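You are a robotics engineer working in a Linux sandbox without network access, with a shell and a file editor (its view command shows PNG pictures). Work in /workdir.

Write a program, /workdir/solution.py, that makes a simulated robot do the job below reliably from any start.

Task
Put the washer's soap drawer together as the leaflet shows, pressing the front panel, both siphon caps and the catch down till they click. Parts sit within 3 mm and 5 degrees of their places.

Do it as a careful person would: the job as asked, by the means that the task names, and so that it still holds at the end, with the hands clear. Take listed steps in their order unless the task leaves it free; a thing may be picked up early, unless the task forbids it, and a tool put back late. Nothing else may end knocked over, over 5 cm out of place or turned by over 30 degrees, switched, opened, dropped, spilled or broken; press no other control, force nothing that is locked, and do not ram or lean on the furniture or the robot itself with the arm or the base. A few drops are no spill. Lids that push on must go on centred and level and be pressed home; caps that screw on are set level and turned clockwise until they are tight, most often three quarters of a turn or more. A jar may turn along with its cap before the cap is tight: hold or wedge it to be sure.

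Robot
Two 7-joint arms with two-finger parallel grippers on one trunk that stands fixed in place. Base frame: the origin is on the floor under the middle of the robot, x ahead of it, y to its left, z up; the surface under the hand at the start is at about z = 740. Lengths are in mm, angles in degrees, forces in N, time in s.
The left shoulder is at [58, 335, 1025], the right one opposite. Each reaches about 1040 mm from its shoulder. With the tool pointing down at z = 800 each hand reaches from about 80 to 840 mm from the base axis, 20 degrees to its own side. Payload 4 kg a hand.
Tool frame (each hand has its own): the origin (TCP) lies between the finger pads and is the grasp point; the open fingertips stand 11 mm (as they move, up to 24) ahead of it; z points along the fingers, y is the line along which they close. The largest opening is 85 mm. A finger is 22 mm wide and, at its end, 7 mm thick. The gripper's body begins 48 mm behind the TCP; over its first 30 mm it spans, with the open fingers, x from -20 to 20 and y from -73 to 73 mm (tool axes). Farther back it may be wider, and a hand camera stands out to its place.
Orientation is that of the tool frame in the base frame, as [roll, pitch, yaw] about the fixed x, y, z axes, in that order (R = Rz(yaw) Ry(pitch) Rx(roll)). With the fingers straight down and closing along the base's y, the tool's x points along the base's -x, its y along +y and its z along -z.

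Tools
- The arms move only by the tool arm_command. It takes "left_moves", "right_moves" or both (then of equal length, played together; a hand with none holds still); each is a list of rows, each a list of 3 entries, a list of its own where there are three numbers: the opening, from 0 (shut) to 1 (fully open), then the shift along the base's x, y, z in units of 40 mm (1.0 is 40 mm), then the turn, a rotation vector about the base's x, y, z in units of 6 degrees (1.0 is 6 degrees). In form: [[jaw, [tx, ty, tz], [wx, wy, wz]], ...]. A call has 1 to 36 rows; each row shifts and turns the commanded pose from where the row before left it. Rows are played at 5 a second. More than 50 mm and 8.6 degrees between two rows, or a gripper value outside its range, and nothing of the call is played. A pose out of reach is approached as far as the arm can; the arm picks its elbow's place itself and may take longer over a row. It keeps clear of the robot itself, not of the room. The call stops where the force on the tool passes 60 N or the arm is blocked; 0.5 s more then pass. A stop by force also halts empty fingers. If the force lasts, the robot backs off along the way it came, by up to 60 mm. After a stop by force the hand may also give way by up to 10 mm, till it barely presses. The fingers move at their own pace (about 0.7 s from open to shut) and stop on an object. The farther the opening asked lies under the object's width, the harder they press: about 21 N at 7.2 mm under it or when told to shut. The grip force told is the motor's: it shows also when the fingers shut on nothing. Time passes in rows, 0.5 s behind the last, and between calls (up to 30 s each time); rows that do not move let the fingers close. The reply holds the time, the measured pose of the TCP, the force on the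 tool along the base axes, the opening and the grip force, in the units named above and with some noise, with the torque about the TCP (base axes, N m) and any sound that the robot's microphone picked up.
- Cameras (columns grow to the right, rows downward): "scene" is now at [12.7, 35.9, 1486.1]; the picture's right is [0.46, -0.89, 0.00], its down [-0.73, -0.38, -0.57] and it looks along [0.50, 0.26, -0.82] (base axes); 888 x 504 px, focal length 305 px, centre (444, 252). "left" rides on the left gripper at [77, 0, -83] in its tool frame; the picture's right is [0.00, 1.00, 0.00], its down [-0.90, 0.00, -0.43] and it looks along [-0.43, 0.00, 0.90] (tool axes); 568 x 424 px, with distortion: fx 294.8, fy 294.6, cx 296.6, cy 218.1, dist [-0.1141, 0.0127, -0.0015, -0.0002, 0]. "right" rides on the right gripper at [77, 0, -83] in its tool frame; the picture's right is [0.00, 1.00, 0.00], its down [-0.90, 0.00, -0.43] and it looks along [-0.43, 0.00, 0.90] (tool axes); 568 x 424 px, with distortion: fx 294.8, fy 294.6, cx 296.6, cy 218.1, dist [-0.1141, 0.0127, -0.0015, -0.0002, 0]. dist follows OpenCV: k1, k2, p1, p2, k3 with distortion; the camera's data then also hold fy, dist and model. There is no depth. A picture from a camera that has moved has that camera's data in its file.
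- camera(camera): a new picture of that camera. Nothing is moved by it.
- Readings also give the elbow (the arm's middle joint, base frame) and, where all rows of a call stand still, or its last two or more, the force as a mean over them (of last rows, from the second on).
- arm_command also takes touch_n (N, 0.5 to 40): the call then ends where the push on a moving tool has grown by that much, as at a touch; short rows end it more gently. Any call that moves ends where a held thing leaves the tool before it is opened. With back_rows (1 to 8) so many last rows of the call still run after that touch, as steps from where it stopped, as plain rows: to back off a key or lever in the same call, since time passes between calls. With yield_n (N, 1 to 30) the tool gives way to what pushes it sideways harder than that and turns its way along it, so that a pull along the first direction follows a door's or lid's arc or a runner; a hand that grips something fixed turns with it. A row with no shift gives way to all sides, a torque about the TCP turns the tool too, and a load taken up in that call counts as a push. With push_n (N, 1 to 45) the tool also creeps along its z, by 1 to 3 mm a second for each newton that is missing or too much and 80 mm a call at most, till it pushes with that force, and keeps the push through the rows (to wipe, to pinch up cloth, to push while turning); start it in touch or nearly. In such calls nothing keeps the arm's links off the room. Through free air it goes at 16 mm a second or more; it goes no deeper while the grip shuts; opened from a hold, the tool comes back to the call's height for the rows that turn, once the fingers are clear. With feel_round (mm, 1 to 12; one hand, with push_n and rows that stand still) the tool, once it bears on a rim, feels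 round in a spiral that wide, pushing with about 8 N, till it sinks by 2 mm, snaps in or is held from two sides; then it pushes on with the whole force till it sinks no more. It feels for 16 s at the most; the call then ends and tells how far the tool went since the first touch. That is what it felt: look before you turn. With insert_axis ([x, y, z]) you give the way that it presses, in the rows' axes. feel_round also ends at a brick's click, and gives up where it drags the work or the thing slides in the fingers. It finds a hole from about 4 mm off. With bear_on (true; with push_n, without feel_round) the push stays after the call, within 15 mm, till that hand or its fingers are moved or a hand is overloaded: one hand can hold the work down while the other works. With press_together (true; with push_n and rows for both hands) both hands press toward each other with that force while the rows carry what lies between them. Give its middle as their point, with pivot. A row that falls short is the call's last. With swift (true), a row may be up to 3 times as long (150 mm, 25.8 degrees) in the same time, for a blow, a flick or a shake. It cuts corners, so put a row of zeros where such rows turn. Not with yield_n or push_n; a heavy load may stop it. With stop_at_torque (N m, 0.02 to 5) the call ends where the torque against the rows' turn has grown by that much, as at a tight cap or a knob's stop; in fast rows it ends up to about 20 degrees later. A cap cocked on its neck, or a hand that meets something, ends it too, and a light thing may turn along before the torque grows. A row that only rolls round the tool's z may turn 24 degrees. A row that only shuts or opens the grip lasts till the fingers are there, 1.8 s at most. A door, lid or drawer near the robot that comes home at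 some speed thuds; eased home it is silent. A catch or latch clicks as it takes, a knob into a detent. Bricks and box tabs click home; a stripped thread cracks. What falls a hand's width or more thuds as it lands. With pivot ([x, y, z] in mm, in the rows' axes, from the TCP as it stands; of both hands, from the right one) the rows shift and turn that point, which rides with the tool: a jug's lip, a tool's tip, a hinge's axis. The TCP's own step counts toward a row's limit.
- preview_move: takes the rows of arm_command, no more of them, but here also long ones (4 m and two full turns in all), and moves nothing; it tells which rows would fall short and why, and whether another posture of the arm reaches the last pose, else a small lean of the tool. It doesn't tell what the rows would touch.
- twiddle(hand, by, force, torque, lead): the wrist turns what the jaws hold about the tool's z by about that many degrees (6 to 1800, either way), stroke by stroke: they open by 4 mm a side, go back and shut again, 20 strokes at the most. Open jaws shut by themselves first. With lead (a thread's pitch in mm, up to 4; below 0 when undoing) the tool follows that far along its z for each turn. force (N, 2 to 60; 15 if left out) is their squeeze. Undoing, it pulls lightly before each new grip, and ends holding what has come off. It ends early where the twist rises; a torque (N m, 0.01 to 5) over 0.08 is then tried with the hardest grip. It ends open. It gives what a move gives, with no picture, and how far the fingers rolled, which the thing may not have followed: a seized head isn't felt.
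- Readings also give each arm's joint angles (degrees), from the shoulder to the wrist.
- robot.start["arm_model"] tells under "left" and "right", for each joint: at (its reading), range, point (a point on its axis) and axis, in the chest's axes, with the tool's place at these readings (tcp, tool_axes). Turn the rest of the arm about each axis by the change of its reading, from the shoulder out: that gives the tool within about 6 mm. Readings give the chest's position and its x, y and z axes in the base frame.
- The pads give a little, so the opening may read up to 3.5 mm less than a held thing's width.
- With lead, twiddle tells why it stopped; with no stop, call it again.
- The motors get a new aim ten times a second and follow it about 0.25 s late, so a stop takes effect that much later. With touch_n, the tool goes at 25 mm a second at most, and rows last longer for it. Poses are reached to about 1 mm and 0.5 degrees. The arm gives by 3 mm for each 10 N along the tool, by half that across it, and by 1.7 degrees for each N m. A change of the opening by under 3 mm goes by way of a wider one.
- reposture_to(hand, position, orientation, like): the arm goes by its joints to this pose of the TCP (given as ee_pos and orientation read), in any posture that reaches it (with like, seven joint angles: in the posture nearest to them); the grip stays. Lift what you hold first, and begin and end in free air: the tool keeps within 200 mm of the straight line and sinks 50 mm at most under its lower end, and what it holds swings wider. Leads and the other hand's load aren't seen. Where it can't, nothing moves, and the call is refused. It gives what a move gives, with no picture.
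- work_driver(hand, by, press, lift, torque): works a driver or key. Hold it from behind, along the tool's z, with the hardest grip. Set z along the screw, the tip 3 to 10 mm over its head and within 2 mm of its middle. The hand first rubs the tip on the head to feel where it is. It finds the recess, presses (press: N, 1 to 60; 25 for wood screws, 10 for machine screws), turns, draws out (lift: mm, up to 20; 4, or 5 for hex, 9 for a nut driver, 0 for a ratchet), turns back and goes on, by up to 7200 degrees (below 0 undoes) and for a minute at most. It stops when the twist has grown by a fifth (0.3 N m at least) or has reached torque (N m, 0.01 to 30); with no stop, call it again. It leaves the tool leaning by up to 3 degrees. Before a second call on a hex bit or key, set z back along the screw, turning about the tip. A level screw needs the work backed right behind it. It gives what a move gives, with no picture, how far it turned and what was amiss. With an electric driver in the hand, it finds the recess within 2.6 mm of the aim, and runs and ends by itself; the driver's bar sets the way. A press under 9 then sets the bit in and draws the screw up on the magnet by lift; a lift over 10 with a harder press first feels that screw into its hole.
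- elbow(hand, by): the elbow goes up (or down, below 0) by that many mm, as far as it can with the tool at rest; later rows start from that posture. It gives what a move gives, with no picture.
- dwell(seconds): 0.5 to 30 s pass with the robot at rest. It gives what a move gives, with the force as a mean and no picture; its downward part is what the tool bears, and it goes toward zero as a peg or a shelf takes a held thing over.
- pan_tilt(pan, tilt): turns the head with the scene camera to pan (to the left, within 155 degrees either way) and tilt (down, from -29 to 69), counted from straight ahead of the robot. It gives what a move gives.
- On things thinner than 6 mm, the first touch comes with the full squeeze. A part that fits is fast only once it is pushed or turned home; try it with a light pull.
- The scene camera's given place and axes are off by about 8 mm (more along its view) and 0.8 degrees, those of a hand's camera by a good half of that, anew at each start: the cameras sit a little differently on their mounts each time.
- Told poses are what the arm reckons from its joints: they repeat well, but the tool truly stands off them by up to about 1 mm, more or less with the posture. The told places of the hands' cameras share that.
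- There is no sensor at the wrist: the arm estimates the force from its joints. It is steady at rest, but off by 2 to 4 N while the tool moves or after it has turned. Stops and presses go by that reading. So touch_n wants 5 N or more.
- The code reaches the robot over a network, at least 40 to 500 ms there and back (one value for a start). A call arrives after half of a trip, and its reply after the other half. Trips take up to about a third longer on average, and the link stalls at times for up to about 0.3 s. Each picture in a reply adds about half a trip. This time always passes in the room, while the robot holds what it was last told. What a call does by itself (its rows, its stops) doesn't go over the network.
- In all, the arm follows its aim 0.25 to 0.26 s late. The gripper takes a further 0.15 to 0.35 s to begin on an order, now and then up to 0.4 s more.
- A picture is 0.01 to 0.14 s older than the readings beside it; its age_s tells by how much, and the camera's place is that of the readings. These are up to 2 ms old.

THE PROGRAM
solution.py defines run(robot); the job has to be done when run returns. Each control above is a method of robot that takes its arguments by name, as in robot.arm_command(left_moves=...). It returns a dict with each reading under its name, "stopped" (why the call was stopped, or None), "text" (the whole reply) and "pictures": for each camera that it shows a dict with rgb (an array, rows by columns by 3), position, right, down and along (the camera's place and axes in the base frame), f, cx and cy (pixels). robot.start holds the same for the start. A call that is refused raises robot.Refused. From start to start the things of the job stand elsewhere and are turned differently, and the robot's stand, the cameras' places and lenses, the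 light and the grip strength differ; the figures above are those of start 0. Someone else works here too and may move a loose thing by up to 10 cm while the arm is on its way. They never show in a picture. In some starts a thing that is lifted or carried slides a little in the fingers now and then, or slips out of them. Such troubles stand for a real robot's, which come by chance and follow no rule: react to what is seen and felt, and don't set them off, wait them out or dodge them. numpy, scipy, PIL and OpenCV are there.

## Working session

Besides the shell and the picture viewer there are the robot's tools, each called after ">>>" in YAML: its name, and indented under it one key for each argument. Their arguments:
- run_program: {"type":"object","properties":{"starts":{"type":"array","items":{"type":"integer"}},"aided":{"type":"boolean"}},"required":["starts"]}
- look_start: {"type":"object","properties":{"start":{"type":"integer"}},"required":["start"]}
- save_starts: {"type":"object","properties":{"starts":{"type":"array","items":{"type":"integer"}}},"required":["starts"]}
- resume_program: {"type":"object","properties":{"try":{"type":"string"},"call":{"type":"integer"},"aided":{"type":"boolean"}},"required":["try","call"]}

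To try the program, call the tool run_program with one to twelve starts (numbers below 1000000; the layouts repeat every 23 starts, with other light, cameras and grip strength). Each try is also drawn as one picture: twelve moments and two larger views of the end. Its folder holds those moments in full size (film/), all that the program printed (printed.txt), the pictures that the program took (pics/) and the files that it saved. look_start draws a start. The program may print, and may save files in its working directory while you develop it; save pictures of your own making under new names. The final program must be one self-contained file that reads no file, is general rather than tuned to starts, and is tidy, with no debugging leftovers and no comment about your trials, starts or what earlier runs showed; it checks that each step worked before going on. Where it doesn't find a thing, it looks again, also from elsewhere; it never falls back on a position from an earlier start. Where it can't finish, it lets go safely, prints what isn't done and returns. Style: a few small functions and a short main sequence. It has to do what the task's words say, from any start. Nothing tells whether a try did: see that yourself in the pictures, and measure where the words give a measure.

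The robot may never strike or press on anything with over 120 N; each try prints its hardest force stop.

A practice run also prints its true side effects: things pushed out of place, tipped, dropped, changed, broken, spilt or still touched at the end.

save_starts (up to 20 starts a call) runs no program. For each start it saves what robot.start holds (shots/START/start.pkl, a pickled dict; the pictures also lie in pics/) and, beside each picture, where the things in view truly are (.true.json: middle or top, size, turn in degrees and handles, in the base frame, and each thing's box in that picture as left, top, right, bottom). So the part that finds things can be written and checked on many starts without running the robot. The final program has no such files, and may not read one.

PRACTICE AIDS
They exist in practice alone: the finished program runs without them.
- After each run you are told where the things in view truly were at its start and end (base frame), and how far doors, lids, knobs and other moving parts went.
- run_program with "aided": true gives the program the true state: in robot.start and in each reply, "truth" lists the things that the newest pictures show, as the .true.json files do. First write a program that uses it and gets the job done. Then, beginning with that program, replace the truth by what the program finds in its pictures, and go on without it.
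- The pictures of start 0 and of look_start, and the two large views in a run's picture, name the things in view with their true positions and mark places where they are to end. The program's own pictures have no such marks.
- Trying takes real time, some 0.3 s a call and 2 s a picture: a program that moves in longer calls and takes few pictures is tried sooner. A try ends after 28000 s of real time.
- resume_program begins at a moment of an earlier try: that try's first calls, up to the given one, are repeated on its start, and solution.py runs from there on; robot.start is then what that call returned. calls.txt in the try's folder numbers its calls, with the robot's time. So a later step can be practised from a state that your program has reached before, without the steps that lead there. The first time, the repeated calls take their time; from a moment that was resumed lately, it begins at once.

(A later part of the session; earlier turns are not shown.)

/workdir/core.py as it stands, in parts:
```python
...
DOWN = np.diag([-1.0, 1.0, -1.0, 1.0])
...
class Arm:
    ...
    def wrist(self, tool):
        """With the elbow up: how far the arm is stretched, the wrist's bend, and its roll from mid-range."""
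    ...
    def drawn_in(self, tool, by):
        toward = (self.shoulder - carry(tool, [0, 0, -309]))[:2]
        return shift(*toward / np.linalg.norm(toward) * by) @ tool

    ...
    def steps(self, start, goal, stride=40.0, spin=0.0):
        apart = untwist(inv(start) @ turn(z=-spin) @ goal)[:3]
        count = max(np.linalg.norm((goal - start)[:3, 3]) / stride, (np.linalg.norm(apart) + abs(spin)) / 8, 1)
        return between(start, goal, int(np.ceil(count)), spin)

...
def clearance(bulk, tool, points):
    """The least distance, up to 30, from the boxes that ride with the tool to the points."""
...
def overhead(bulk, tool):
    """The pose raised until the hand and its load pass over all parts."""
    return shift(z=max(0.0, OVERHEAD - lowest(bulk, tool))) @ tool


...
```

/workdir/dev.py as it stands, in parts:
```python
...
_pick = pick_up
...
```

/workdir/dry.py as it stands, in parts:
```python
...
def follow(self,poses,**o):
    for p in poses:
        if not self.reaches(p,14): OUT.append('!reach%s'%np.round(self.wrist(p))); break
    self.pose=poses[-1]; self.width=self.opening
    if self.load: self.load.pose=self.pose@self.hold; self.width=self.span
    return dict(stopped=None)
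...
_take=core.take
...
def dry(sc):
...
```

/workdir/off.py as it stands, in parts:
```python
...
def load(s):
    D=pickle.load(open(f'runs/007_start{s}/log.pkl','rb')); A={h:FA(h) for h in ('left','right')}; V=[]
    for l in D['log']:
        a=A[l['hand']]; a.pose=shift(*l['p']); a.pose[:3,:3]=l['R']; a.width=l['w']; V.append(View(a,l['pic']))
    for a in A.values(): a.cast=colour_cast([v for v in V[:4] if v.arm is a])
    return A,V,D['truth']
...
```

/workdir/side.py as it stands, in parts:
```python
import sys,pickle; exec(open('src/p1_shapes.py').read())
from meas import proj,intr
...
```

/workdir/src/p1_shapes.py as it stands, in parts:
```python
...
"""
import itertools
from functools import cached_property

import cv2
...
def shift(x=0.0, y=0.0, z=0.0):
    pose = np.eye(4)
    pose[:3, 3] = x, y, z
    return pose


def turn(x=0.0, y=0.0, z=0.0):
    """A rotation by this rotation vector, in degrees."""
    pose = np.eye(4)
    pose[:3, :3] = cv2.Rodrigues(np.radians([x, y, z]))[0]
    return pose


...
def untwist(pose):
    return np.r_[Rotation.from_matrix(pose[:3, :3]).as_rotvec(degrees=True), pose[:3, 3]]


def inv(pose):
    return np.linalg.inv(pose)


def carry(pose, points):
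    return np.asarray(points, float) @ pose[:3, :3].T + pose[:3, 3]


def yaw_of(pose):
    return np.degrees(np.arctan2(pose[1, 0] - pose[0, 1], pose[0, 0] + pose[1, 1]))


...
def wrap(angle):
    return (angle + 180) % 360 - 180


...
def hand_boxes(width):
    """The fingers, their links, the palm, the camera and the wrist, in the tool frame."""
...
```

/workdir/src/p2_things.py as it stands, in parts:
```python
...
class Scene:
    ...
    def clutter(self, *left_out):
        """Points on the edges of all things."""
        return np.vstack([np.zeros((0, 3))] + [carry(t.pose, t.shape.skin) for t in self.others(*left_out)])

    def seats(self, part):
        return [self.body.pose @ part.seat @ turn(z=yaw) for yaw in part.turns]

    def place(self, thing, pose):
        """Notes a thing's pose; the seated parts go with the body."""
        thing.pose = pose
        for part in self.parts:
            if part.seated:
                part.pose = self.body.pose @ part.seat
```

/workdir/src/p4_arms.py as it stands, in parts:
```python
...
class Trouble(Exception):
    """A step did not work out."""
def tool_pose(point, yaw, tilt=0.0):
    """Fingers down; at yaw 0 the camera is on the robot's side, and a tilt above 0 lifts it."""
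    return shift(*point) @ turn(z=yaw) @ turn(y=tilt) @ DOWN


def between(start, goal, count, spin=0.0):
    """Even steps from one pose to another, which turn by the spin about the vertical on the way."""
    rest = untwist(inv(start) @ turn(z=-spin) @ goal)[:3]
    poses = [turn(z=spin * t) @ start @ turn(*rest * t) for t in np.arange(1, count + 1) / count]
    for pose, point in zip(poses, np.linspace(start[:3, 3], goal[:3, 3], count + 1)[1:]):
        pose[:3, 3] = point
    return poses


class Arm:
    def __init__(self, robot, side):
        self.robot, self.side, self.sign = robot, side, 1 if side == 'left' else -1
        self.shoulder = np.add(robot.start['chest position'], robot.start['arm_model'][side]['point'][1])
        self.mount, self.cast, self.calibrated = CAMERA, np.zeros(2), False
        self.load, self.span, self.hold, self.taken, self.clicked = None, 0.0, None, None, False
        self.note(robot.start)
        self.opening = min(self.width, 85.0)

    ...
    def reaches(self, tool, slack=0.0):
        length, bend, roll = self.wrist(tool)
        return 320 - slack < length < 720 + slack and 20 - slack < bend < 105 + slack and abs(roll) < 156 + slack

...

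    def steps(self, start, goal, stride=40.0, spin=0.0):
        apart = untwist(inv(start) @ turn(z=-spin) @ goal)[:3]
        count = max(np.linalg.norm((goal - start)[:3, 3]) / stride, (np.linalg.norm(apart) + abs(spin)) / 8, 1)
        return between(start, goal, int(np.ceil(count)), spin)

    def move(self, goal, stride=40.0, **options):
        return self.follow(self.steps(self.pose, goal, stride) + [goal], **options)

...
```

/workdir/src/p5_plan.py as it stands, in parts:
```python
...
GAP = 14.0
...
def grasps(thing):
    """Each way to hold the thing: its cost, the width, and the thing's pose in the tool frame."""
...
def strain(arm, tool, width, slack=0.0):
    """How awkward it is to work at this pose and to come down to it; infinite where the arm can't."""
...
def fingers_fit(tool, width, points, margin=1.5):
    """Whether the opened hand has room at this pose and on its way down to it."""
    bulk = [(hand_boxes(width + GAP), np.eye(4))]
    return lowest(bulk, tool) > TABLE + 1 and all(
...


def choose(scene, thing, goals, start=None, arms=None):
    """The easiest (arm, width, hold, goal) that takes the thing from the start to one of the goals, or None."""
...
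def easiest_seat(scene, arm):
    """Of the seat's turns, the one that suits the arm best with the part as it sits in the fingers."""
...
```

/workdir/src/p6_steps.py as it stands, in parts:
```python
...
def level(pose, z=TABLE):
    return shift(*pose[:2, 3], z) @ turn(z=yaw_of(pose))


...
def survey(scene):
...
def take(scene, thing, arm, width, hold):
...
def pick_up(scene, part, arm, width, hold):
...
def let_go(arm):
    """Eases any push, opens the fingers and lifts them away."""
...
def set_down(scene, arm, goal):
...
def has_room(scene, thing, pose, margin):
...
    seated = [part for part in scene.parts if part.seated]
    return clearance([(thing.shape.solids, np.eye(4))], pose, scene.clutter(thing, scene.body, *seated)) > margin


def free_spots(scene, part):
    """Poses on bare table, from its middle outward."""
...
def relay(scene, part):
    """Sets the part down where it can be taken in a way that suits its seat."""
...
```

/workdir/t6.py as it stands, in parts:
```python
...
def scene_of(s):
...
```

```bash
cd /workdir; cat src/p5_plan.py src/p6_steps.py
```

```text
# ---------------------------------------------------------------- planning

OVERHEAD = TABLE + 90
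GAP = 14.0


def lowest(bulk, tool):
    return min(carry(tool @ pose, box_corners(boxes))[..., 2].min() for boxes, pose in bulk)


def clearance(bulk, tool, points):
    """The least distance, up to 30, from the boxes that ride with the tool to the points."""
    gaps = [30.0]
    for boxes, pose in bulk:
        local = carry(inv(tool @ pose), points)
        near = (local > boxes[:, 0::2].min(0) - 30).all(1) & (local < boxes[:, 1::2].max(0) + 30).all(1)
        gaps.append(box_distance(boxes, local[near]).min(initial=30))
    return min(gaps)


def overhead(bulk, tool):
    """The pose raised until the hand and its load pass over all parts."""
    return shift(z=max(0.0, OVERHEAD - lowest(bulk, tool))) @ tool


def route(scene, arm, goal):
    """Poses that lead up, over the parts and round the leaflet, and down to the goal; None if there are none."""
    bulk, points = arm.bulk(), scene.clutter(arm.load, *scene.parts, scene.body, scene.holder)
    start, end = overhead(bulk, arm.pose), overhead(bulk, goal)
    short = wrap(yaw_of(goal @ DOWN) - yaw_of(arm.pose @ DOWN))
    for by, spin in itertools.product((0, 40, 100, 180, 260), (short, short - np.copysign(360, short))):
        first, last = (arm.drawn_in(tool, np.clip(arm.wrist(tool)[0] - 450, 0, by)) for tool in (start, end))
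        middle = [overhead(bulk, tool) for tool in arm.steps(first, last, 35, spin)]
        if all(arm.reaches(tool, 10) for tool in middle) and all(clearance(bulk, tool, points) > 8 for tool in middle):
            corners = [(arm.pose, start), (start, first), (last, end), (end, goal)]
            legs = [arm.steps(a, b) if not np.allclose(a, b) else [] for a, b in corners]
            return legs[0] + legs[1] + middle + legs[2] + legs[3] + [goal] * 2
    return None


def travel(scene, arm, goal):
    poses = route(scene, arm, goal)
    if poses is None:
        raise Trouble(f'the {arm.side} hand finds no way')
    stopped = arm.follow(poses)['stopped']
    if stopped:
        raise Trouble(stopped)


def grasps(thing):
    """Each way to hold the thing: its cost, the width, and the thing's pose in the tool frame."""
    for rank, (yaws, width, point) in enumerate(thing.grips):
        for yaw, tilt in itertools.product(yaws, (0, 8, -8, 16, -16, 24, -24, 32, 40, 48, 56, 64)):
            rise = 6 * np.cos(np.radians(tilt)) + 11 * abs(np.sin(np.radians(tilt)))
            tool = tool_pose(np.add(point, [0, 0, rise]), yaw, tilt) @ shift(z=6 - finger_reach(width))
            yield abs(tilt) + 6 * rank * (width != thing.grips[0][1]), width, inv(tool)


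def strain(arm, tool, width, slack=0.0):
    """How awkward it is to work at this pose and to come down to it; infinite where the arm can't."""
    above = overhead([(hand_boxes(width), np.eye(4))], shift(z=50) @ tool)
    if not arm.reaches(tool, slack) or not arm.reaches(above, slack + 8):
        return np.inf
    length, _, roll = arm.wrist(tool)
    return max(0, length - 600) / 30 + max(0, abs(roll) - 110) / 15 + max(0, -arm.sign * tool[1, 3]) / 50


def fingers_fit(tool, width, points, margin=1.5):
    """Whether the opened hand has room at this pose and on its way down to it."""
    bulk = [(hand_boxes(width + GAP), np.eye(4))]
    return lowest(bulk, tool) > TABLE + 1 and all(
        clearance(bulk, shift(z=z) @ tool, points) > margin for z in (0, 20, 45))


def choose(scene, thing, goals, start=None, arms=None):
    """The easiest (arm, width, hold, goal) that takes the thing from the start to one of the goals, or None."""
    start, options = thing.pose if start is None else start, []
    for arm, (cost, width, hold) in itertools.product(arms or scene.arms, grasps(thing)):
        cost += strain(arm, start @ inv(hold), width)
        if cost < np.inf:
            options += [(cost + strain(arm, goal @ inv(hold), width), arm, width, hold, goal) for goal in goals]
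    points, fits = scene.clutter(thing), {}
    for cost, arm, width, hold, goal in sorted(options, key=lambda option: option[0]):
        if cost == np.inf:
            break
        for pose in (start, goal):
            tool = pose @ inv(hold)
            key = (width, *tool.round(2).ravel())
            if key not in fits:
                fits[key] = fingers_fit(tool, width, np.vstack([points, carry(pose, thing.shape.skin)]))
            if not fits[key]:
                break
        else:
            return arm, width, hold, goal
    return None


def easiest_seat(scene, arm):
    """Of the seat's turns, the one that suits the arm best with the part as it sits in the fingers."""
    part, points = arm.load, scene.clutter(arm.load)
    for cost, seat in sorted(((strain(arm, seat @ inv(arm.hold), arm.width, 6), seat) for seat in scene.seats(part)), key=lambda s: s[0]):
        if cost < np.inf and fingers_fit(seat @ inv(arm.hold), arm.width - 4, points, 0):
            return seat
    raise Trouble(f'the {part.name} cannot be put in as it is held')


def lookouts(scene, arm, target, distance):
    """Poses from which the hand's camera faces the target, as (roll of the wrist, tilt, pose)."""
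    points, bulk = scene.clutter(arm.load), arm.bulk()
    for yaw, tilt in itertools.product(range(0, 360, 20), (15, 0, -15, 30, 45, -30)):
        tool = tool_pose(target, yaw, tilt) @ shift(0.3 * distance - 77, 0, 83 - 0.95 * distance)
        if arm.reaches(tool) and lowest(bulk, tool) > OVERHEAD and clearance(bulk, tool, points) > 25:
            yield arm.wrist(tool)[2], tilt, tool


# ---------------------------------------------------------------- looking round

def level(pose, z=TABLE):
    return shift(*pose[:2, 3], z) @ turn(z=yaw_of(pose))


def apart(thing, pose, other):
    """How far the thing's middle is shifted from one pose to the other, and by how many degrees it is turned."""
    angle = min(np.linalg.norm(untwist(inv(pose) @ other @ turn(z=yaw))[:3]) for yaw in thing.turns)
    if len(thing.turns) > 4:
        angle = lean_of(inv(pose) @ other)
    return np.linalg.norm(carry(pose, thing.shape.middle) - carry(other, thing.shape.middle)), angle


def park(scene, arm):
    rest = tool_pose((400, 520 * arm.sign, 1020), 75 * arm.sign)
    if np.linalg.norm((arm.pose - rest)[:3, 3]) > 20:
        travel(scene, arm, rest)


def take_turn(scene, arm):
    """Gets the other arm out of the way."""
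    for other in scene.arms:
        if other is not arm:
            park(scene, other)


def look_at(scene, arm, target, distance, roll=None):
    """A view of the target, with the wrist rolled about so far or as it is now."""
    roll = arm.wrist(arm.pose)[2] if roll is None else roll
    poses = sorted(lookouts(scene, arm, target, distance), key=lambda way: abs(way[0] - roll) + 2 * abs(way[1] - 12))
    if not poses:
        raise Trouble(f'the {arm.side} camera cannot get there')
    take_turn(scene, arm)
    travel(scene, arm, poses[0][2])
    return arm.look()


def get_ready(scene):
    """Brings both arms into the same posture, elbows up."""
    for arm in scene.arms:
        pose = tool_pose((470, 250 * arm.sign, 1090), 10 * arm.sign)
        angles = Rotation.from_matrix(pose[:3, :3]).as_euler('xyz', degrees=True)
        arm.note(scene.robot.reposture_to(hand=arm.side, position=pose[:3, 3].tolist(), orientation=angles.tolist(),
                                          like=ELBOW_UP))


def overview(scene):
    """Views of the near and the far half of the table from both hands."""
    views = []
    for arm in sorted(scene.arms, key=lambda arm: arm.sign * arm.pose[1, 3]):
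        arm.opening = 0.0 if arm.load else 85.0
        for x, z, tilt in ((470, 1090, 0), (690, 1080, -8)):
            travel(scene, arm, tool_pose((x, 245 * arm.sign, z), 8 * arm.sign, tilt))
            views.append(arm.look())
        arm.cast = colour_cast(views[-2:])
    return views


def locate_body(scene, views):
    pose, match = find_body(scene.body, views)
    if match < 0.5:
        raise Trouble('the drawer body is not found')
    scene.place(scene.body, pose)
    scene.leaflet.pose = find_leaflet(views, [scene.body])


def locate_parts(scene, views):
    loose = [part for part in scene.parts if not part.seated and all(arm.load is not part for arm in scene.arms)]
    for part in loose:
        part.pose = None
    for part in sorted(loose, key=lambda part: -part.shape.radius):
        pose, score = find_part(part, views, scene.others(part))
        if score > 0.3:
            part.pose = pose
    plates = [part.pose for part in loose if part.foot and part.pose is not None]
    if len(plates) == 2:
        scene.holder.pose = shift(*sum(plates)[:2, 3] / 2, TABLE) @ turn(z=yaw_of(plates[0]) + 90)


def survey(scene):
    views = scene.views = overview(scene)
    locate_body(scene, views)
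    for arm in scene.arms[::-1]:
        if not arm.calibrated:
            middle = carry(scene.body.pose, [0, 0, 40])
            close = [look_at(scene, arm, middle, 260, roll * arm.sign) for roll in (140, 50, -40)]
            arm.calibrated = calibrate(arm, scene.body, close + [v for v in views if v.arm is arm], [scene.leaflet])
            if not arm.calibrated:
                raise Trouble('the drawer body was not seen clearly')
    scene.leaflet.pose = find_leaflet(views, [scene.body])
    locate_parts(scene, views)


# ---------------------------------------------------------------- picking up and setting down

def measure_hold(arm, view):
    """Finds how the part sits in the fingers; it is taken to sit as before unless it has clearly slid."""
    part, pads = arm.load, view.tool @ shift(z=15)
    pose, match = fit(part, view.tool @ arm.taken, [view], [], [0.5, 1.0, 0.6, 1.2, 1.0, 0.5], pads)
    slid, better = fit(part, pose, [view], [], [0.5, 12, 0.6, 6, 1.0, 8], pads)
    if better > match + 0.1 and max(apart(part, pose, slid)) > 2:
        pose, match, arm.taken = slid, better, inv(view.tool) @ slid
    arm.hold, part.pose = inv(view.tool) @ pose, pose
    return match


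def confirm(scene, thing, view, play, least):
    """Measures a thing where it was last seen."""
    lean = 1.5 if thing.foot else 0.05
    pose, match = fit(thing, thing.pose, [view], scene.others(thing), [lean, lean, play, play, play, 0.2])
    if match < least:
        raise Trouble(f'the {thing.name} is not where it was')
    scene.place(thing, pose)


def take(scene, thing, arm, width, hold):
    take_turn(scene, arm)
    arm.opening = width + GAP
    travel(scene, arm, overhead(arm.bulk(), shift(z=35) @ thing.pose @ inv(hold)))
    confirm(scene, thing, arm.look(), 5, 0.5)
    tool = thing.pose @ inv(hold)
    arm.move(shift(z=25) @ tool)
    if arm.move(tool, 4, touch_n=10)['stopped']:
        raise Trouble(f'the fingers met something at the {thing.name}')
    confirm(scene, thing, arm.look(), 2, 0.35)
    arm.grip(0)
    if abs(arm.width - width) > 2:
        raise Trouble(f'the fingers missed the {thing.name}')
    arm.load, arm.span = thing, arm.width
    arm.hold = arm.taken = inv(arm.pose) @ thing.pose


def pick_up(scene, part, arm, width, hold):
    take(scene, part, arm, width, hold)
    arm.move(shift(z=35) @ arm.pose, 10)
    if measure_hold(arm, arm.look()) < 0.4:
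        arm.move(shift(z=-36) @ arm.pose, 3, touch_n=8)
        let_go(arm)
        raise Trouble(f'the {part.name} is not seen in the fingers')


def let_go(arm):
    """Eases any push, opens the fingers and lifts them away."""
    if arm.force[2] > 4:
        arm.move(shift(z=0.3 * arm.force[2]) @ arm.pose)
    arm.load = None
    arm.grip(arm.width + GAP)
    arm.move(shift(z=50) @ arm.pose, 10)


def set_down(scene, arm, goal):
    travel(scene, arm, overhead(arm.bulk(), goal @ inv(arm.hold)))
    measure_hold(arm, arm.look())
    arm.move(shift(z=12) @ goal @ inv(arm.hold), 15)
    arm.move(shift(z=-4) @ goal @ inv(arm.hold), 1.5, touch_n=7)
    part = arm.load
    let_go(arm)
    part.pose = goal


# ---------------------------------------------------------------- what is out of reach

def has_room(scene, thing, pose, margin):
    """Whether the thing would stand clear of everything that lies loose."""
    seated = [part for part in scene.parts if part.seated]
    return clearance([(thing.shape.solids, np.eye(4))], pose, scene.clutter(thing, scene.body, *seated)) > margin


def free_spots(scene, part):
    """Poses on bare table, from its middle outward."""
    places = sorted(itertools.product(range(440, 720, 40), range(-350, 351, 50)), key=lambda p: np.hypot(p[0] - 500, p[1]))
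    for (x, y), yaw in itertools.product(places, range(0, 360 // len(part.turns), 30)):
        pose = shift(x, y, TABLE) @ turn(z=yaw)
        ground = carry(pose, part.shape.skin * [1.2, 1.2, 0])
        if clearance([(part.shape.solids, np.eye(4))], pose, scene.clutter(part)) > 25 and any(view.bare(ground) for view in scene.views):
            yield pose


def relay(scene, part):
    """Sets the part down where it can be taken in a way that suits its seat."""
    for spot in free_spots(scene, part):
        plan = choose(scene, part, scene.seats(part), spot) and choose(scene, part, [spot @ turn(z=z) for z in part.turns])
        if plan:
            arm, width, hold, goal = plan
            pick_up(scene, part, arm, width, hold)
            return set_down(scene, arm, goal)
    raise Trouble(f'no hand reaches the {part.name}')


def seat_in_reach(scene, part, tilt):
    """Whether a hand can work at the part's seat without leaning by more than the tilt."""
    seat = scene.body.pose @ part.seat
    plan = choose(scene, part, [seat], seat) if has_room(scene, part, seat, 5) else None
    return plan is not None and lean_of(inv(plan[2]) @ DOWN) < tilt


def draw_body_near(scene, part):
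    """Slides the body by as little as it takes to bring the part's seat within reach."""
    body, start = scene.body, scene.body.pose
    moves = itertools.product(range(0, -141, -20), range(-80, 81, 20), range(-75, 76, 25))
    for x, y, yaw in sorted(moves, key=np.linalg.norm):
        goal = shift(x, y) @ level(start) @ turn(z=yaw)
        scene.place(body, goal)
        suits = seat_in_reach(scene, part, 10)
        scene.place(body, start)
        if suits and all(has_room(scene, body, pose, 4) for pose in between(goal, start, 8)[:-1] + [goal]):
            plan = choose(scene, body, [goal])
            if plan:
                take(scene, body, *plan[:3])
                plan[0].move(goal @ inv(plan[0].hold), 4)
                let_go(plan[0])
                return scene.place(body, goal)
    raise Trouble('the drawer body cannot be brought within reach')


def fetch(scene, part):
    """Takes the part into a hand that can also bring it to its seat."""
    if part.pose is None:
        raise Trouble(f'the {part.name} is not found')
    if not seat_in_reach(scene, part, 36):
        draw_body_near(scene, part)
        survey(scene)
    if not choose(scene, part, scene.seats(part)):
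        relay(scene, part)
    plan = choose(scene, part, scene.seats(part))
    if not plan:
        raise Trouble(f'no hand reaches the {part.name}')
    pick_up(scene, part, *plan[:3])
    return plan[0]


# ---------------------------------------------------------------- putting in

def line_up(scene, arm, seat):
    """Measures the part and the body in one picture; gives the tool's pose with the part in its seat."""
    body, view = scene.body, arm.look()
    measure_hold(arm, view)
    pose, match = fit(body, level(body.pose), [view], scene.others(body), [0.15, 0.15, 1.5, 3, 3, 1])
    if match < 0.5:
        raise Trouble('the drawer body is not where it was')
    scene.place(body, pose)
    return pose @ seat @ inv(arm.hold)


def lower(scene, arm, seat):
    """Lowers the part until it touches; gives how far over its seat it then is."""
    part = arm.load
    for height in (8, 5, 3):
        arm.move(shift(z=part.stroke + height) @ line_up(scene, arm, seat), 8)
    home = line_up(scene, arm, seat)
    note('above', arm, home)
    if not arm.move(shift(z=part.stroke - 5) @ home, 1, touch_n=7)['stopped']:
        arm.move(home @ arm.hold @ shift(0, part.nudge, -4) @ inv(arm.hold), 1.5, touch_n=8)
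    note('down', arm, home)
    DEV['home'] = home
    return (arm.pose - home)[2, 3]


def press(arm):
    """Presses harder and harder until the part clicks."""
    for force in (16, 28, 40):
        if not arm.clicked:
            arm.move(shift(z=-4 - force / 2.5) @ arm.pose, 1, touch_n=np.clip(force - arm.force[2], 5, 40))
            note('press %d' % force, arm, DEV['home'])
    return arm.clicked


def insert(scene, arm):
    """Puts the part into its seat; where it catches on the way, it is lifted and tried a little aside."""
    part = arm.load
    goal = easiest_seat(scene, arm)
    seat = inv(scene.body.pose) @ goal
    travel(scene, arm, overhead(arm.bulk(), goal @ inv(arm.hold)))
    for aside in ((0, 0), (0, 0), (0, 0.8), (0, -0.8), (0.8, 0), (-0.8, 0)):
        arm.clicked = False
        height = lower(scene, arm, seat @ shift(*aside))
        if height < 8 and press(arm) if part.clicks else height < 4:
            let_go(arm)
            part.seated = True
            view = arm.look()
            scene.place(scene.body, fit(scene.body, scene.body.pose, [view], scene.others(scene.body), [0.15, 0.15, 1.5, 3, 3, 1])[0])
            pose, match = fit(part, part.pose, [view], scene.others(part), [3, 3, 2, 2, 2, 6])
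            return
        arm.move(shift(z=part.stroke + 8 - height) @ arm.pose, 5)
    raise Trouble(f'the {part.name} does not go in')


def draw_back(scene):
    for arm in scene.arms:
        if not arm.load and arm.opening == 0:
            arm.grip(arm.width + GAP)
        if lowest(arm.bulk(), arm.pose) < OVERHEAD - 5:
            arm.move(overhead(arm.bulk(), arm.pose), 8)


def assemble(scene, part):
    for _ in range(5):
        try:
            return insert(scene, next((arm for arm in scene.arms if arm.load is part), None) or fetch(scene, part))
        except Trouble as trouble:
            print(f'Looking again: {trouble}')
            draw_back(scene)
            survey(scene)
    raise Trouble(f'the {part.name} could not be put in')


def run(robot):
    scene = Scene(robot)
    get_ready(scene)
    survey(scene)
    for part in scene.parts:
        assemble(scene, part)
    for arm in scene.arms:
        park(scene, arm)
```

```bash
cd /workdir; cat dev.py dry.py lg.sh build.sh vw.py; cat off.py; ls runs shots
```

```text
# ================= dev hooks
import pickle, re, time, traceback
np.set_printoptions(precision=1, suppress=True, linewidth=200)
LOG = open('log.txt', 'w')
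DEV = dict(n=0, views=[], scene=None, t=0)
def log(*a): print('%6.1f' % DEV['t'], *a, file=LOG, flush=True)
def note(tag, arm, home):
    log('  ', tag, untwist(inv(home) @ arm.pose), 'F', arm.force, 'w', arm.width)
_note = Arm.note
def _n(self, reply):
    r = _note(self, reply); DEV['t'] = reply.get('t', 0); self.q = reply[f'{self.side}_joint angles']
    tx = reply.get('text', '') or ''
    extra = [l for l in tx.split('\n') if re.search('sound|heard|click|thud|short|reach', l, re.I)]
    if reply.get('stopped') or extra: log('   >', self.side, (reply.get('stopped') or '').replace('the force on the tool changed by as much as was asked; the commanded pose now','TOUCH@').split('@')[0][:130], '|', ' '.join(extra)[:300])
    if abs(self.q[6]) > 172 or abs(self.q[5]) > 114 or self.q[2] > 40: log('   joints', self.side, self.q)
    return r
Arm.note = _n
_look = Arm.look
def _l(self):
    v = _look(self); v.n = DEV['n']; DEV['n'] += 1
    DEV['views'].append(dict(side=self.side, tool=v.tool, width=v.width, lens=v.lens, dist=v.distortion, mount=self.mount, cast=self.cast, fits=[]))
    cv2.imwrite('v%03d.png' % v.n, np.uint8(v.rgb[:, :, ::-1]))
    return v
Arm.look = _l
_fit = fit
def fit(thing, pose, views, others, leeway, pivot=None):
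    p, m = _fit(thing, pose, views, others, leeway, pivot)
    pv = shift(*carry(pose, thing.shape.middle)) if pivot is None else pivot
    if leeway[3] < 10 and DEV.get('on'): log('   fit', thing.name, 'v', [v.n for v in views], untwist(inv(pv) @ p @ inv(pose) @ pv), '%.2f' % m)
    for v in views: DEV['views'][v.n]['fits'].append(dict(name=thing.name, start=pose, pose=p, match=m, leeway=leeway, pivot=pivot, others=[(t.name, t.pose) for t in others], mount=v.arm.mount))
    return p, m
def _wrap(name, show):
    f = globals()[name]
    def g(*a, **k):
        try: r = f(*a, **k)
        except Trouble as e:
            if not hasattr(e, 'told'): log('TROUBLE in', name, e); e.told = 1
            raise
        show(r, *a, **k); return r
    globals()[name] = g
def xyz(p): return None if p is None else np.r_[p[:3, 3], yaw_of(p), lean_of(p)]
_wrap('calibrate', lambda r, arm, body, *a: log('cal', arm.side, r, untwist(inv(CAMERA) @ arm.mount), xyz(body.pose)))
_wrap('find_part', lambda r, p, *a: log('find', p.name, xyz(r[0]), '%.2f' % r[1]))
_wrap('find_body', lambda r, p, *a: log('find body', xyz(r[0]), '%.2f' % r[1]))
_wrap('find_leaflet', lambda r, *a: log('leaflet', xyz(r)))
for _f_ in ('assemble','fetch','insert'): _wrap(_f_, lambda *a: None)
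_wrap('set_down', lambda r, s, a, g: log('SET DOWN', xyz(g)))
_wrap('draw_body_near', lambda r, s, p: log('BODY SLID', xyz(s.body.pose)))
_wrap('survey', lambda r, *a: DEV.update(on=1))
_pick = pick_up
def pick_up(scene, part, arm, width, hold):
    log('PICK', part.name, arm.side, width, 'tilt %.0f' % lean_of(part.pose @ inv(hold) @ DOWN), xyz(part.pose))
    r = _pick(scene, part, arm, width, hold); log('  held', arm.width, untwist(inv(hold) @ arm.hold) if arm.load else None); return r
_run = run
def run(robot):
    try: _run(robot)
    except Exception: log(traceback.format_exc()); print(traceback.format_exc()[-150:])
    pickle.dump(DEV['views'], open('views.pkl', 'wb')); log('END cpu', round(time.process_time()))
"""kinematic dry run over the layouts"""
from t6 import *
import core
class V: bare=lambda s,g:g[:,0].min()>380
def follow(self,poses,**o):
    for p in poses:
        if not self.reaches(p,14): OUT.append('!reach%s'%np.round(self.wrist(p))); break
    self.pose=poses[-1]; self.width=self.opening
    if self.load: self.load.pose=self.pose@self.hold; self.width=self.span
    return dict(stopped=None)
Arm.follow=follow; Arm.look=lambda s:None
core.confirm=lambda *a:None; core.measure_hold=lambda *a:1
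_take=core.take
def take(scene,thing,arm,width,hold):
    OUT.append('%s%s%d/%d'%(thing.name[0]+thing.name.split()[-1][:2],arm.side[0].upper(),round(lean_of(thing.pose@inv(hold)@DOWN)),width))
    g=Arm.grip
    def grip(s,o): s.opening=o; s.width=width if o==0 else o
    Arm.grip=grip
    try: _take(scene,thing,arm,width,hold)
    finally: Arm.grip=g
core.take=take
def survey(scene):
    for arm in scene.arms:
        arm.opening=0 if arm.load else 85
        for x, z, tilt in ((470, 1090, 0), (690, 1080, -8)): travel(scene, arm, tool_pose((x, 245 * arm.sign, z), 8 * arm.sign, tilt))
core.survey=survey
def insert(scene,arm):
    part=arm.load; goal=easiest_seat(scene,arm)
    travel(scene, arm, overhead(arm.bulk(), goal @ inv(arm.hold))); arm.move(goal@inv(arm.hold)); let_go(arm); part.seated=True; scene.place(scene.body,scene.body.pose)
def dry(sc):
    sc.views=[V()]
    for a in sc.arms: a.pose=tool_pose((470,250*a.sign,1090),10*a.sign)
    survey(sc)
    for arm in sc.arms[::-1]:
        for roll in (140,50,-40): look_at(sc,arm,carry(sc.body.pose,[0,0,40]),260,roll*arm.sign)
    for p in sc.parts:
        if not p.seated: insert(sc,fetch(sc,p))
    for a in sc.arms: park(sc,a)
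OUT=[]
if __name__=='__main__':
  for s in (map(int,sys.argv[1:]) if sys.argv[1:] else range(23)):
    sc=scene_of(s); OUT.clear(); t0=time.time()
    try: dry(sc)
    except Trouble as e: OUT.append('TROUBLE '+str(e))
    print(s,' '.join(OUT),round(time.time()-t0,1))
#!/bin/bash
# compact log: lg.sh RUN [pattern]
grep -v "^ \+\(File\|~\|r =\|try\|\^\)" runs/$1/log.txt | cut -c1-${W:-135}
#!/bin/bash
# usage: build.sh [extra dev files]
cat src/p*.py "$@" > solution.py
cat src/p*.py > core.py
"""usage: vw.py RUNDIR scale cols crop(x0,y0,x1,y1|-) n..."""
from off import *
import sys,glob
class R: start=pickle.load(open('shots/0/start.pkl','rb'))
SC=Scene(R); TH={t.name:t for t in SC.parts+[SC.body,SC.holder,SC.leaflet]}
import copy
def rundir(r): return glob.glob(f'runs/*{r}*')[0] if not r.startswith('runs') else r
def getview(r,n,cache={}):
    r=rundir(r)
    if r not in cache: cache[r]=pickle.load(open(r+'/views.pkl','rb'))
    d=cache[r][n]; v=View.__new__(View); a=FA(d['side']); a.mount=d['fits'][-1]['mount'] if d['fits'] else d['mount']; a.cast=d['cast']
    v.arm=a; v.tool=d['tool']; v.width=d['width']; v.lens=d['lens']; v.distortion=d['dist']; v.n=n
    v.rgb=cv2.imread(r+'/v%03d.png'%n)[:,:,::-1].astype(np.float32); v.size=np.array(v.rgb.shape[1::-1]); v.fits=d['fits']
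    return v
def oth(f):
    o=[]
    for n,p in f['others']: t=copy.copy(TH[n]); t.pose=p; o.append(t)
    return o
if __name__=='__main__':
    r=sys.argv[1]; sc=float(sys.argv[2]); ims=[]
    for n in sys.argv[5:]:
        v=getview(r,int(n.rstrip('r'))); im=draw(v,[],sc)
        if not n.endswith('r'):
            for f in {f['name']:f for f in v.fits}.values(): im=draw(v,[(TH[f['name']].shape,f['pose'],(255,0,255) if 'body' in f['name'] else (0,0,255))],sc,oth(f),im)
        if sys.argv[4]!='-': x0,y0,x1,y1=(int(float(k)*sc) for k in sys.argv[4].split(',')); im=im[y0:y1,x0:x1].copy()
        cv2.putText(im,n,(4,16),0,.6,(0,255,0),2); ims.append(im)
    mont(ims,int(sys.argv[3]),'v/a.png')
"""offline helpers"""
import pickle,subprocess,time
subprocess.run('cat src/p*.py > core.py',shell=True)
from core import *
from mont import mont
np.set_printoptions(precision=2,suppress=True,linewidth=200)
STARTS=(1,2,3,4,5,6,7,8,9,11,13,21)
class FA:
    def __init__(s,n): s.side=n; s.mount=CAMERA; s.cast=np.zeros(2)
def load(s):
    D=pickle.load(open(f'runs/007_start{s}/log.pkl','rb')); A={h:FA(h) for h in ('left','right')}; V=[]
    for l in D['log']:
        a=A[l['hand']]; a.pose=shift(*l['p']); a.pose[:3,:3]=l['R']; a.width=l['w']; V.append(View(a,l['pic']))
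    for a in A.values(): a.cast=colour_cast([v for v in V[:4] if v.arm is a])
    return A,V,D['truth']
def tpose(t): return shift(*t['centre'][:2],t['foot_top_z'][0])@turn(z=t['yaw'])
def draw(v,items,sc=2,others=(),im=None):
    """items: (shape,pose,colour)"""
    if im is None: im=cv2.resize(np.uint8(v.rgb[:,:,::-1]),None,fx=sc,fy=sc,interpolation=cv2.INTER_CUBIC)
    for sh,pose,c in items:
        X,_,_=sh.edges(carry(inv(pose),v.camera[:3,3])); X=carry(pose,X); X=X[v.shows(X,others)]
        for q in v.project(X): cv2.circle(im,tuple(np.round(((q+.5)*sc-.5)*16).astype(int)),10,c,-1,cv2.LINE_AA,4)
    return im
runs:
003_start0
004_start0
005_start14
006_start14
007_start1
007_start11
007_start13
007_start2
007_start21
007_start3
007_start4
007_start5
007_start6
007_start7
007_start8
007_start9
008_start14
009_start14
010_start14
011_start14
012_start14
012_start3
012_start4
013_start14
013_start3
014_start14
014_start3
014_start8
015_start14
015_start2
015_start3
015_start8

shots:
0
1
10
11
12
13
14
15
16
17
18
19
2
20
21
22
23
24
25
3
4
5
6
7
8
9
```

View /workdir/start0/pics/000_scene.png

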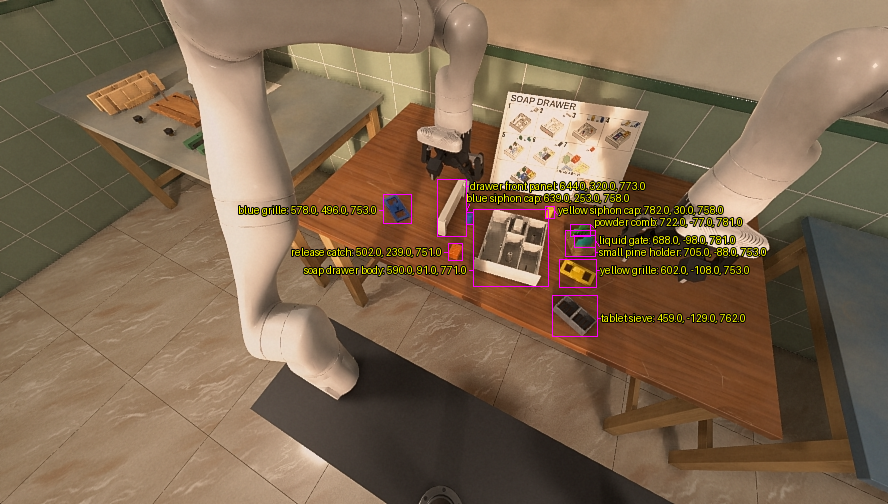

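```bash
cd /workdir; cat t6.py; python3 dry.py 2>&1 | cut -c1-200; ls runs/015_start3 runs/015_start3/film | head -30
```

```text
from off import *
import json,glob,sys
class R: start=pickle.load(open('shots/0/start.pkl','rb'))
TN={'front panel':'drawer front panel','drawer body':'soap drawer body','holder':'small pine holder'}
LEAF={1:(917,68,-107),2:(851,58,-94),3:(782,89,-87),4:(863,161,-93),5:(896,163,-89),6:(853,125,-75),7:(906,101,-83),8:(880,97,-79),9:(857,27,-85),11:(852,-10,-101),13:(835,150,-96),21:(859,-112,-100)}
def scene_of(s):
    T={}
    for f in glob.glob(f'shots/{s}/pics/*.true.json'):
        j=json.load(open(f))
        for t in (j if isinstance(j,list) else j.get('things',[])): T[t['name']]=t
    if s in STARTS: T.update(pickle.load(open(f'runs/007_start{s}/log.pkl','rb'))['truth'])
    sc=Scene(R)
    for t in sc.parts+[sc.body,sc.holder]:
        n=TN.get(t.name,t.name)
        if n in T: t.pose=tpose(T[n])
    b=sc.body.pose[:2,3]; L=LEAF.get(s,(max(b[0]+190,850),b[1],-90)); sc.leaflet.pose=shift(L[0],L[1],TABLE)@turn(z=L[2])
    return sc
if __name__=='__main__':
  for s in range(23):
    sc=scene_of(s); o=''; t0=time.time()
    for p in sc.parts:
        if p.pose is None: o+='  ?    '; continue
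        c=choose(sc,p,sc.seats(p))
        if c: o+=' %s%02d/%02d '%(c[0].side[0],round(lean_of(p.pose@inv(c[2])@DOWN)),c[1])
        else:
            can=lambda P:''.join(a.side[0] for a in sc.arms if any(choose(sc,p,[q],start=q,arms=[a]) for q in P))
            o+=' X%-2s/%-2s '%(can([p.pose]),can(sc.seats(p)[:1]))
        p.seated=True; sc.place(sc.body,sc.body.pose)
    print('%2d'%s,o,round(time.time()-t0,1))
0 fpaL0/20 ycaL16/20 bcaL0/20 ygrR0/6 bgrL0/6 pcoR16/26 lgaR0/26 tsiR0/4 rcaL0/40 3.4
1 dboL0/3 fpaL0/20 ycaR24/20 bcaL0/20 ygrL0/6 bgrL0/6 pcoR24/26 lgaR32/4 tsiL0/4 rcaL0/40 2.0
2 fpaL0/20 ycaR0/20 ycaL0/20 bcaL8/20 ygrR48/6 TROUBLE the right hand finds no way 2.5
3 fpaL8/20 !reach[735.  99. 117.] ycaR0/20 bcaL0/20 ygrL0/6 bgrL0/6 pcoR0/26 lgaR0/26 tsiR8/30 rcaL0/30 2.9
4 fpaL8/20 ycaL16/20 bcaL8/20 ygrR0/6 bgrL0/6 pcoL0/26 lgaL0/26 tsiL0/4 rcaL16/40 2.7
5 fpaL0/20 ycaL24/20 bcaL0/20 ygrL24/6 bgrL16/30 pcoR40/26 lgaR16/26 tsiR0/4 rcaL8/30 3.5
6 fpaL0/20 ycaR16/20 bcaL0/20 ygrR56/6 bgrL0/6 pcoR0/26 lgaR8/26 tsiR0/4 rcaL0/30 3.7
7 fpaL0/20 ycaR24/20 bcaL0/20 ygrL16/6 bgrL0/6 pcoR56/4 TROUBLE the right hand finds no way 2.7
8 dboL8/3 fpaL8/20 ycaR16/20 bcaL0/20 ygrL0/6 bgrL0/6 pcoR8/26 lgaL16/4 tsiR24/30 rcaL0/30 2.5
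9 fpaL0/20 ycaR0/20 bcaL8/20 ygrR8/6 bgrR0/30 pcoR16/26 lgaR16/26 tsiR0/4 rcaL16/30 2.2
10 fpaL16/20 ycaL8/20 bcaL8/20 ygrR16/30 bgrR0/6 pcoR16/26 lgaR8/26 tsiR16/4 rcaL0/30 2.5
11 fpaL0/20 ycaR0/20 bcaL0/20 ygrR0/6 bgrR8/6 pcoR0/26 lgaR0/26 tsiR0/4 rcaL0/30 2.6
12 dboR8/3 fpaL0/20 ycaR0/20 bcaL0/20 ygrR0/6 bgrL8/6 pcoR8/26 lgaR16/4 tsiR0/4 rcaR0/30 2.6
13 fpaL8/20 ycaR16/20 bcaL8/20 ygrL8/6 bgrL0/6 pcoR24/26 lgaR16/26 tsiR8/4 rcaL0/30 2.2
14 dboR0/3 fpaL0/20 ycaR0/20 bcaL0/20 ygrR0/6 bgrR0/6 pcoR0/26 lgaR0/26 tsiR0/4 rcaR0/30 3.7
15 fpaL8/20 fpaR32/20 ycaR0/20 bcaL0/20 ygrL0/6 bgrL8/6 pcoR0/26 lgaR0/26 tsiR16/4 rcaL0/30 4.4
16 fpaL0/20 !reach[736. 105.  28.] ycaR16/20 bcaL16/20 ygrL8/30 bgrL0/6 pcoR0/26 !reach[737. 105.  44.] lgaR0/26 tsiR8/4 rcaL0/30 2.8
17 fpaL0/20 ycaR0/20 bcaL0/20 ygrR0/6 bgrL0/6 pcoR0/26 lgaR8/26 tsiR0/4 rcaL0/30 3.7
18 dboL0/3 fpaL8/20 !reach[735. 100. 123.] ycaR8/20 bcaL0/20 ygrL0/6 bgrL0/6 pcoR0/26 lgaR16/26 tsiR24/30 rcaL0/30 3.2
19 fpaL0/20 fpaL0/20 ycaR8/20 bcaL0/20 ygrL0/6 bgrL0/6 pcoR24/26 lgaR40/26 tsiL0/4 rcaL0/30 2.4
20 fpaL0/20 ycaL16/20 bcaL0/20 ygrL0/6 bgrL0/30 pcoL16/4 lgaL16/4 tsiL0/4 rcaL0/30 2.3
21 fpaL0/20 fpaR0/20 ycaR0/20 bcaR24/20 ygrR0/6 bgrR0/6 pcoR0/26 lgaR0/26 tsiR16/4 rcaL0/30 2.6
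22 fpaL8/20 ycaR16/20 bcaL0/20 ygrR16/6 bgrL0/6 pcoR0/26 lgaR0/26 tsiR0/4 rcaL0/30 2.3
runs/015_start3:
calls.txt
film
film.png
log.txt
pics
printed.txt
solution.py
v000.png
v001.png
v002.png
v003.png
v004.png
v005.png
v006.png
v007.png
v008.png
v009.png
v010.png
v011.png
v012.png
v013.png
v014.png
v015.png
v016.png
v017.png
v018.png
v019.png
v020.png
v021.png
```

```bash
cd /workdir; cat > t12.py <<'EOF'
from dry import *
_route=core.route
def route(scene,arm,goal):
    r=_route(scene,arm,goal)
    if r is None:
        bulk, points = arm.bulk(), scene.clutter(arm.load, *scene.parts, scene.body, scene.holder)
        start, end = overhead(bulk, arm.pose), overhead(bulk, goal)
        print('load',arm.load and arm.load.name,'start',start[:3,3],np.round(arm.wrist(start)),clearance(bulk,start,points),'end',end[:3,3],np.round(arm.wrist(end)),clearance(bulk,end,points))
        short = wrap(yaw_of(goal @ DOWN) - yaw_of(arm.pose @ DOWN))
        for by, spin in itertools.product((0, 40, 100, 180, 260), (short, short - np.copysign(360, short))):
            first, last = (arm.drawn_in(tool, np.clip(arm.wrist(tool)[0] - 450, 0, by)) for tool in (start, end))
            middle = [overhead(bulk, tool) for tool in arm.steps(first, last, 35, spin)]
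            W=np.array([arm.wrist(t) for t in middle]); print(by,round(spin),W.min(0).round(),W.max(0).round(),min(clearance(bulk, tool, points) for tool in middle))
    return r
core.route=route
for s in map(int,sys.argv[1:]):
    try: dry(scene_of(s))
    except Trouble as e: print(s,e)
EOF
python3 t12.py 2 7
```

```text
load None start [ 400. -520. 1020.] [493.  73. 115.] 30.0 end [ 746.48 -310.71  853.49] [ 460.   20. -136.] 30.0
0 -102 [ 455.    4. -143.] [528.  73. 110.] 30.0
0 258 [ 457.   20. -177.] [620.  92. 179.] 30.0
40 -102 [ 442.    3. -145.] [501.  71. 108.] 30.0
40 258 [ 447.   21. -179.] [599.  89. 176.] 30.0
100 -102 [ 442.    3. -145.] [499.  71. 108.] 30.0
100 258 [ 447.   21. -179.] [598.  89. 176.] 30.0
180 -102 [ 442.    3. -145.] [499.  71. 108.] 30.0
180 258 [ 447.   21. -179.] [598.  89. 176.] 30.0
260 -102 [ 442.    3. -145.] [499.  71. 108.] 30.0
260 258 [ 447.   21. -179.] [598.  89. 176.] 30.0
2 the right hand finds no way
load powder comb start [ 711.6  -219.93  908.64] [ 666.   91. -120.] 30.0 end [789.9   98.52 908.64] [712.  59.  83.] 30.0
0 149 [ 506.    9. -158.] [712.  85. 152.] 30.0
0 -211 [ 708.   59. -172.] [994. 149. 175.] 30.0
40 149 [ 467.   13. -159.] [672.  83. 172.] 30.0
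40 -211 [ 668.   51. -172.] [955. 149. 176.] 30.0
100 149 [ 408.   18. -175.] [613.  80. 161.] 30.0
100 -211 [ 609.   44. -171.] [896. 150. 176.] 30.0
180 149 [ 331.   24. -168.] [533.  77. 179.] 30.0
180 -211 [ 529.   38. -170.] [818. 150. 177.] 30.0
260 149 [ 274.   28. -172.] [453.  76. 177.] 30.0
260 -211 [ 453.   34. -170.] [762. 150. 178.] 30.0
7 the right hand finds no way
```

```bash
cd /workdir; python3 - <<'EOF'
import re
p='src/p5_plan.py'; s=open(p).read()
a=s.index('def route('); b=s.index('def grasps(')
s=s[:a]+'''def route(scene, arm, bulk, start, goal):
    """Poses that lead up, over the parts and round the leaflet, and down to the goal; None if there are none."""
    points = scene.clutter(*scene.parts, scene.body, scene.holder)
    ends = [overhead(bulk, start), overhead(bulk, goal)]
    short = wrap(yaw_of(goal @ DOWN) - yaw_of(start @ DOWN))
    for upright, by, spin in itertools.product((0, 1), (0, 40, 100, 180, 260), (short, short - np.copysign(360, short))):
        turning = [tool_pose(tool[:3, 3], yaw_of(tool @ DOWN)) for tool in ends] if upright else ends
        first, last = (arm.drawn_in(tool, np.clip(arm.wrist(tool)[0] - 450, 0, by)) for tool in turning)
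        middle = [overhead(bulk, tool) for tool in steps(ends[0], first) + steps(first, last, 35, spin) + steps(last, ends[1])]
        if all(arm.reaches(tool, 10) for tool in middle) and all(clearance(bulk, tool, points) > 8 for tool in middle):
            return steps(start, ends[0]) + middle + steps(ends[1], goal) + [goal] * 2
    return None


def travel(scene, arm, goal):
    poses = route(scene, arm, arm.bulk(), arm.pose, goal)
    if poses is None:
        raise Trouble(f'the {arm.side} hand finds no way')
    stopped = arm.follow(poses)['stopped']
    if stopped:
        raise Trouble(stopped)


'''+s[b:]
a=s.index('def choose('); b=s.index('def easiest_seat(')
s=s[:a]+'''def choose(scene, thing, goals, start=None, limit=np.inf):
    """The easiest plan that takes the thing from the start to one of the goals and costs under the limit, or None."""
    start, plans = thing.pose if start is None else start, []
    for arm, (cost, width, hold) in itertools.product(scene.arms, grasps(thing)):
        cost += strain(arm, start @ inv(hold), width)
        if cost < limit:
            plans += [Plan(cost + strain(arm, goal @ inv(hold), width), arm, width, hold, goal) for goal in goals]
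    points = scene.clutter(thing)
    for plan in sorted((plan for plan in plans if plan.cost < limit), key=lambda plan: plan.cost):
        tools = [pose @ inv(plan.hold) for pose in (start, plan.goal)]
        hand = [(hand_boxes(plan.width + GAP), np.eye(4))]
        if (all(fingers_fit(tool, plan.width, np.vstack([points, carry(tool @ plan.hold, thing.shape.skin)])) for tool in tools)
                and route(scene, plan.arm, hand, plan.arm.rest, tools[0])
                and route(scene, plan.arm, hand + [(thing.shape.solids, plan.hold)], *tools)):
            return plan
    return None


'''+s[b:]
s=s.replace("GAP = 14.0\n","GAP = 14.0\nPlan = namedtuple('Plan', 'cost arm width hold goal')\n")
open(p,'w').write(s)

p='src/p1_shapes.py'; s=open(p).read()
s=s.replace("import itertools\n","import itertools\nfrom collections import namedtuple\n"); open(p,'w').write(s)

p='src/p4_arms.py'; s=open(p).read()
a=s.index('def between('); b=s.index('class Arm')
s=s[:a]+'''def steps(start, goal, stride=40.0, spin=0.0):
    """Even steps from one pose to another, which turn by the spin about the vertical on the way."""
    rest = untwist(inv(start) @ turn(z=-spin) @ goal)[:3]
    count = int(max(np.linalg.norm((goal - start)[:3, 3]) / stride, (np.linalg.norm(rest) + abs(spin)) / 8) + 0.999)
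    poses = [turn(z=spin * t) @ start @ turn(*rest * t) for t in np.linspace(0, 1, count + 1)[1:]]
    for pose, point in zip(poses, np.linspace(start[:3, 3], goal[:3, 3], count + 1)[1:]):
        pose[:3, 3] = point
    return poses


'''+s[b:]
a=s.index('    def steps('); b=s.index('    def move(')
s=s[:a]+s[b:]
s=s.replace("self.steps(","steps(")
s=s.replace("        self.mount, self.cast, self.calibrated","        self.rest = tool_pose((400, 520 * self.sign, 1020), 75 * self.sign)\n        self.mount, self.cast, self.calibrated")
open(p,'w').write(s)

p='src/p6_steps.py'; s=open(p).read()
s=s.replace('''    rest = tool_pose((400, 520 * arm.sign, 1020), 75 * arm.sign)
    if np.linalg.norm((arm.pose - rest)[:3, 3]) > 20:
        travel(scene, arm, rest)''','''    if np.linalg.norm((arm.pose - arm.rest)[:3, 3]) > 20:
        travel(scene, arm, arm.rest)''')
a=s.index('def relay('); b=s.index('# ---------------------------------------------------------------- putting in')
s=s[:a]+'''def relay(scene, part, limit):
    """A plan that sets the part down where it can be taken in a way that suits its seat, or None."""
    best = None
    for spot in itertools.islice(free_spots(scene, part), 120):
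        onward = choose(scene, part, scene.seats(part), spot, limit)
        plan = onward and choose(scene, part, [spot @ turn(z=z) for z in part.turns], limit=limit - onward.cost)
        if plan:
            best, limit = plan, plan.cost + onward.cost - 8
    return best


def seat_in_reach(scene, part, cost):
    """Whether a hand can work at the part's seat at less than this cost."""
    seat = scene.body.pose @ part.seat
    return has_room(scene, part, seat, 2.5) and choose(scene, part, [seat], seat, cost)


def draw_body_near(scene, part):
    """Slides the body by as little as it takes to bring the part's seat within reach."""
    body, start = scene.body, scene.body.pose
    moves = itertools.product(range(0, -141, -20), range(-80, 81, 20), range(-75, 76, 25))
    for x, y, yaw in sorted(moves, key=np.linalg.norm):
        goal = shift(x, y) @ level(start) @ turn(z=yaw)
        scene.place(body, goal)
        suits = has_room(scene, part, goal @ part.seat, 8) and seat_in_reach(scene, part, 22)
        scene.place(body, start)
        if suits and all(has_room(scene, body, pose, 4) for pose in steps(start, goal, 10)):
            plan = choose(scene, body, [goal])
            if plan:
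                take(scene, body, plan)
                plan.arm.move(goal @ inv(plan.arm.hold), 4)
                let_go(plan.arm)
                return scene.place(body, goal)
    raise Trouble('the drawer body cannot be brought within reach')


def fetch(scene, part):
    """Takes the part into a hand that can also bring it to its seat."""
    if part.pose is None:
        raise Trouble(f'the {part.name} is not found')
    if not seat_in_reach(scene, part, 50):
        draw_body_near(scene, part)
        survey(scene)
    plan = choose(scene, part, scene.seats(part))
    detour = relay(scene, part, plan.cost - 35 if plan else np.inf)
    if detour:
        pick_up(scene, part, detour)
        set_down(scene, detour.arm, detour.goal)
        plan = choose(scene, part, scene.seats(part))
    if not plan:
        raise Trouble(f'no hand reaches the {part.name}')
    pick_up(scene, part, plan)
    return plan.arm


'''+s[b:]
s=s.replace('''def take(scene, thing, arm, width, hold):
''','''def take(scene, thing, plan):
    arm, width, hold = plan.arm, plan.width, plan.hold
''').replace('''def pick_up(scene, part, arm, width, hold):
    take(scene, part, arm, width, hold)
''','''def pick_up(scene, part, plan):
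    arm = plan.arm
    take(scene, part, plan)
''')
open(p,'w').write(s)

p='dev.py'; s=open(p).read()
s=s.replace("def pick_up(scene, part, arm, width, hold):\n","def pick_up(scene, part, plan):\n    arm, width, hold = plan[1:4]\n").replace("_pick(scene, part, arm, width, hold)","_pick(scene, part, plan)")
open(p,'w').write(s)
p='dry.py'; s=open(p).read()
s=s.replace("def take(scene,thing,arm,width,hold):\n","def take(scene,thing,plan):\n    arm,width,hold=plan[1:4]\n").replace("_take(scene,thing,arm,width,hold)","_take(scene,thing,plan)")
open(p,'w').write(s)
EOF
python3 dry.py 2>&1 | cut -c1-200
```

```text
Still running in the background as job /tmp/bash_jobs.1000/e907ee5ef1ac (pid 4582).
```

```bash
kill -- -$(cat /tmp/bash_jobs.1000/e907ee5ef1ac/pid); cd /workdir; timeout 100 python3 -u dry.py 0 1 2 3 | cut -c1-200
```

```text
0 fpaL0/20 ycaL16/20 bcaL0/20 ygrR0/6 bgrL0/6 pcoR16/26 lgaR0/26 tsiR0/4 rcaL0/40 25.3
1 dboL8/3 fpaL0/20 ycaR24/20 bcaL0/20 ygrL0/6 bgrL0/6 pcoR24/26 lgaR32/4 tsiL0/4 rcaL0/40 29.1
2 fpaL0/20 ycaR0/20 ycaL0/20 bcaL8/20 ygrR0/6 ygrL0/6 bgrL0/6 pcoL8/26 lgaR0/26 tsiL8/4 rcaL0/30 34.9
```

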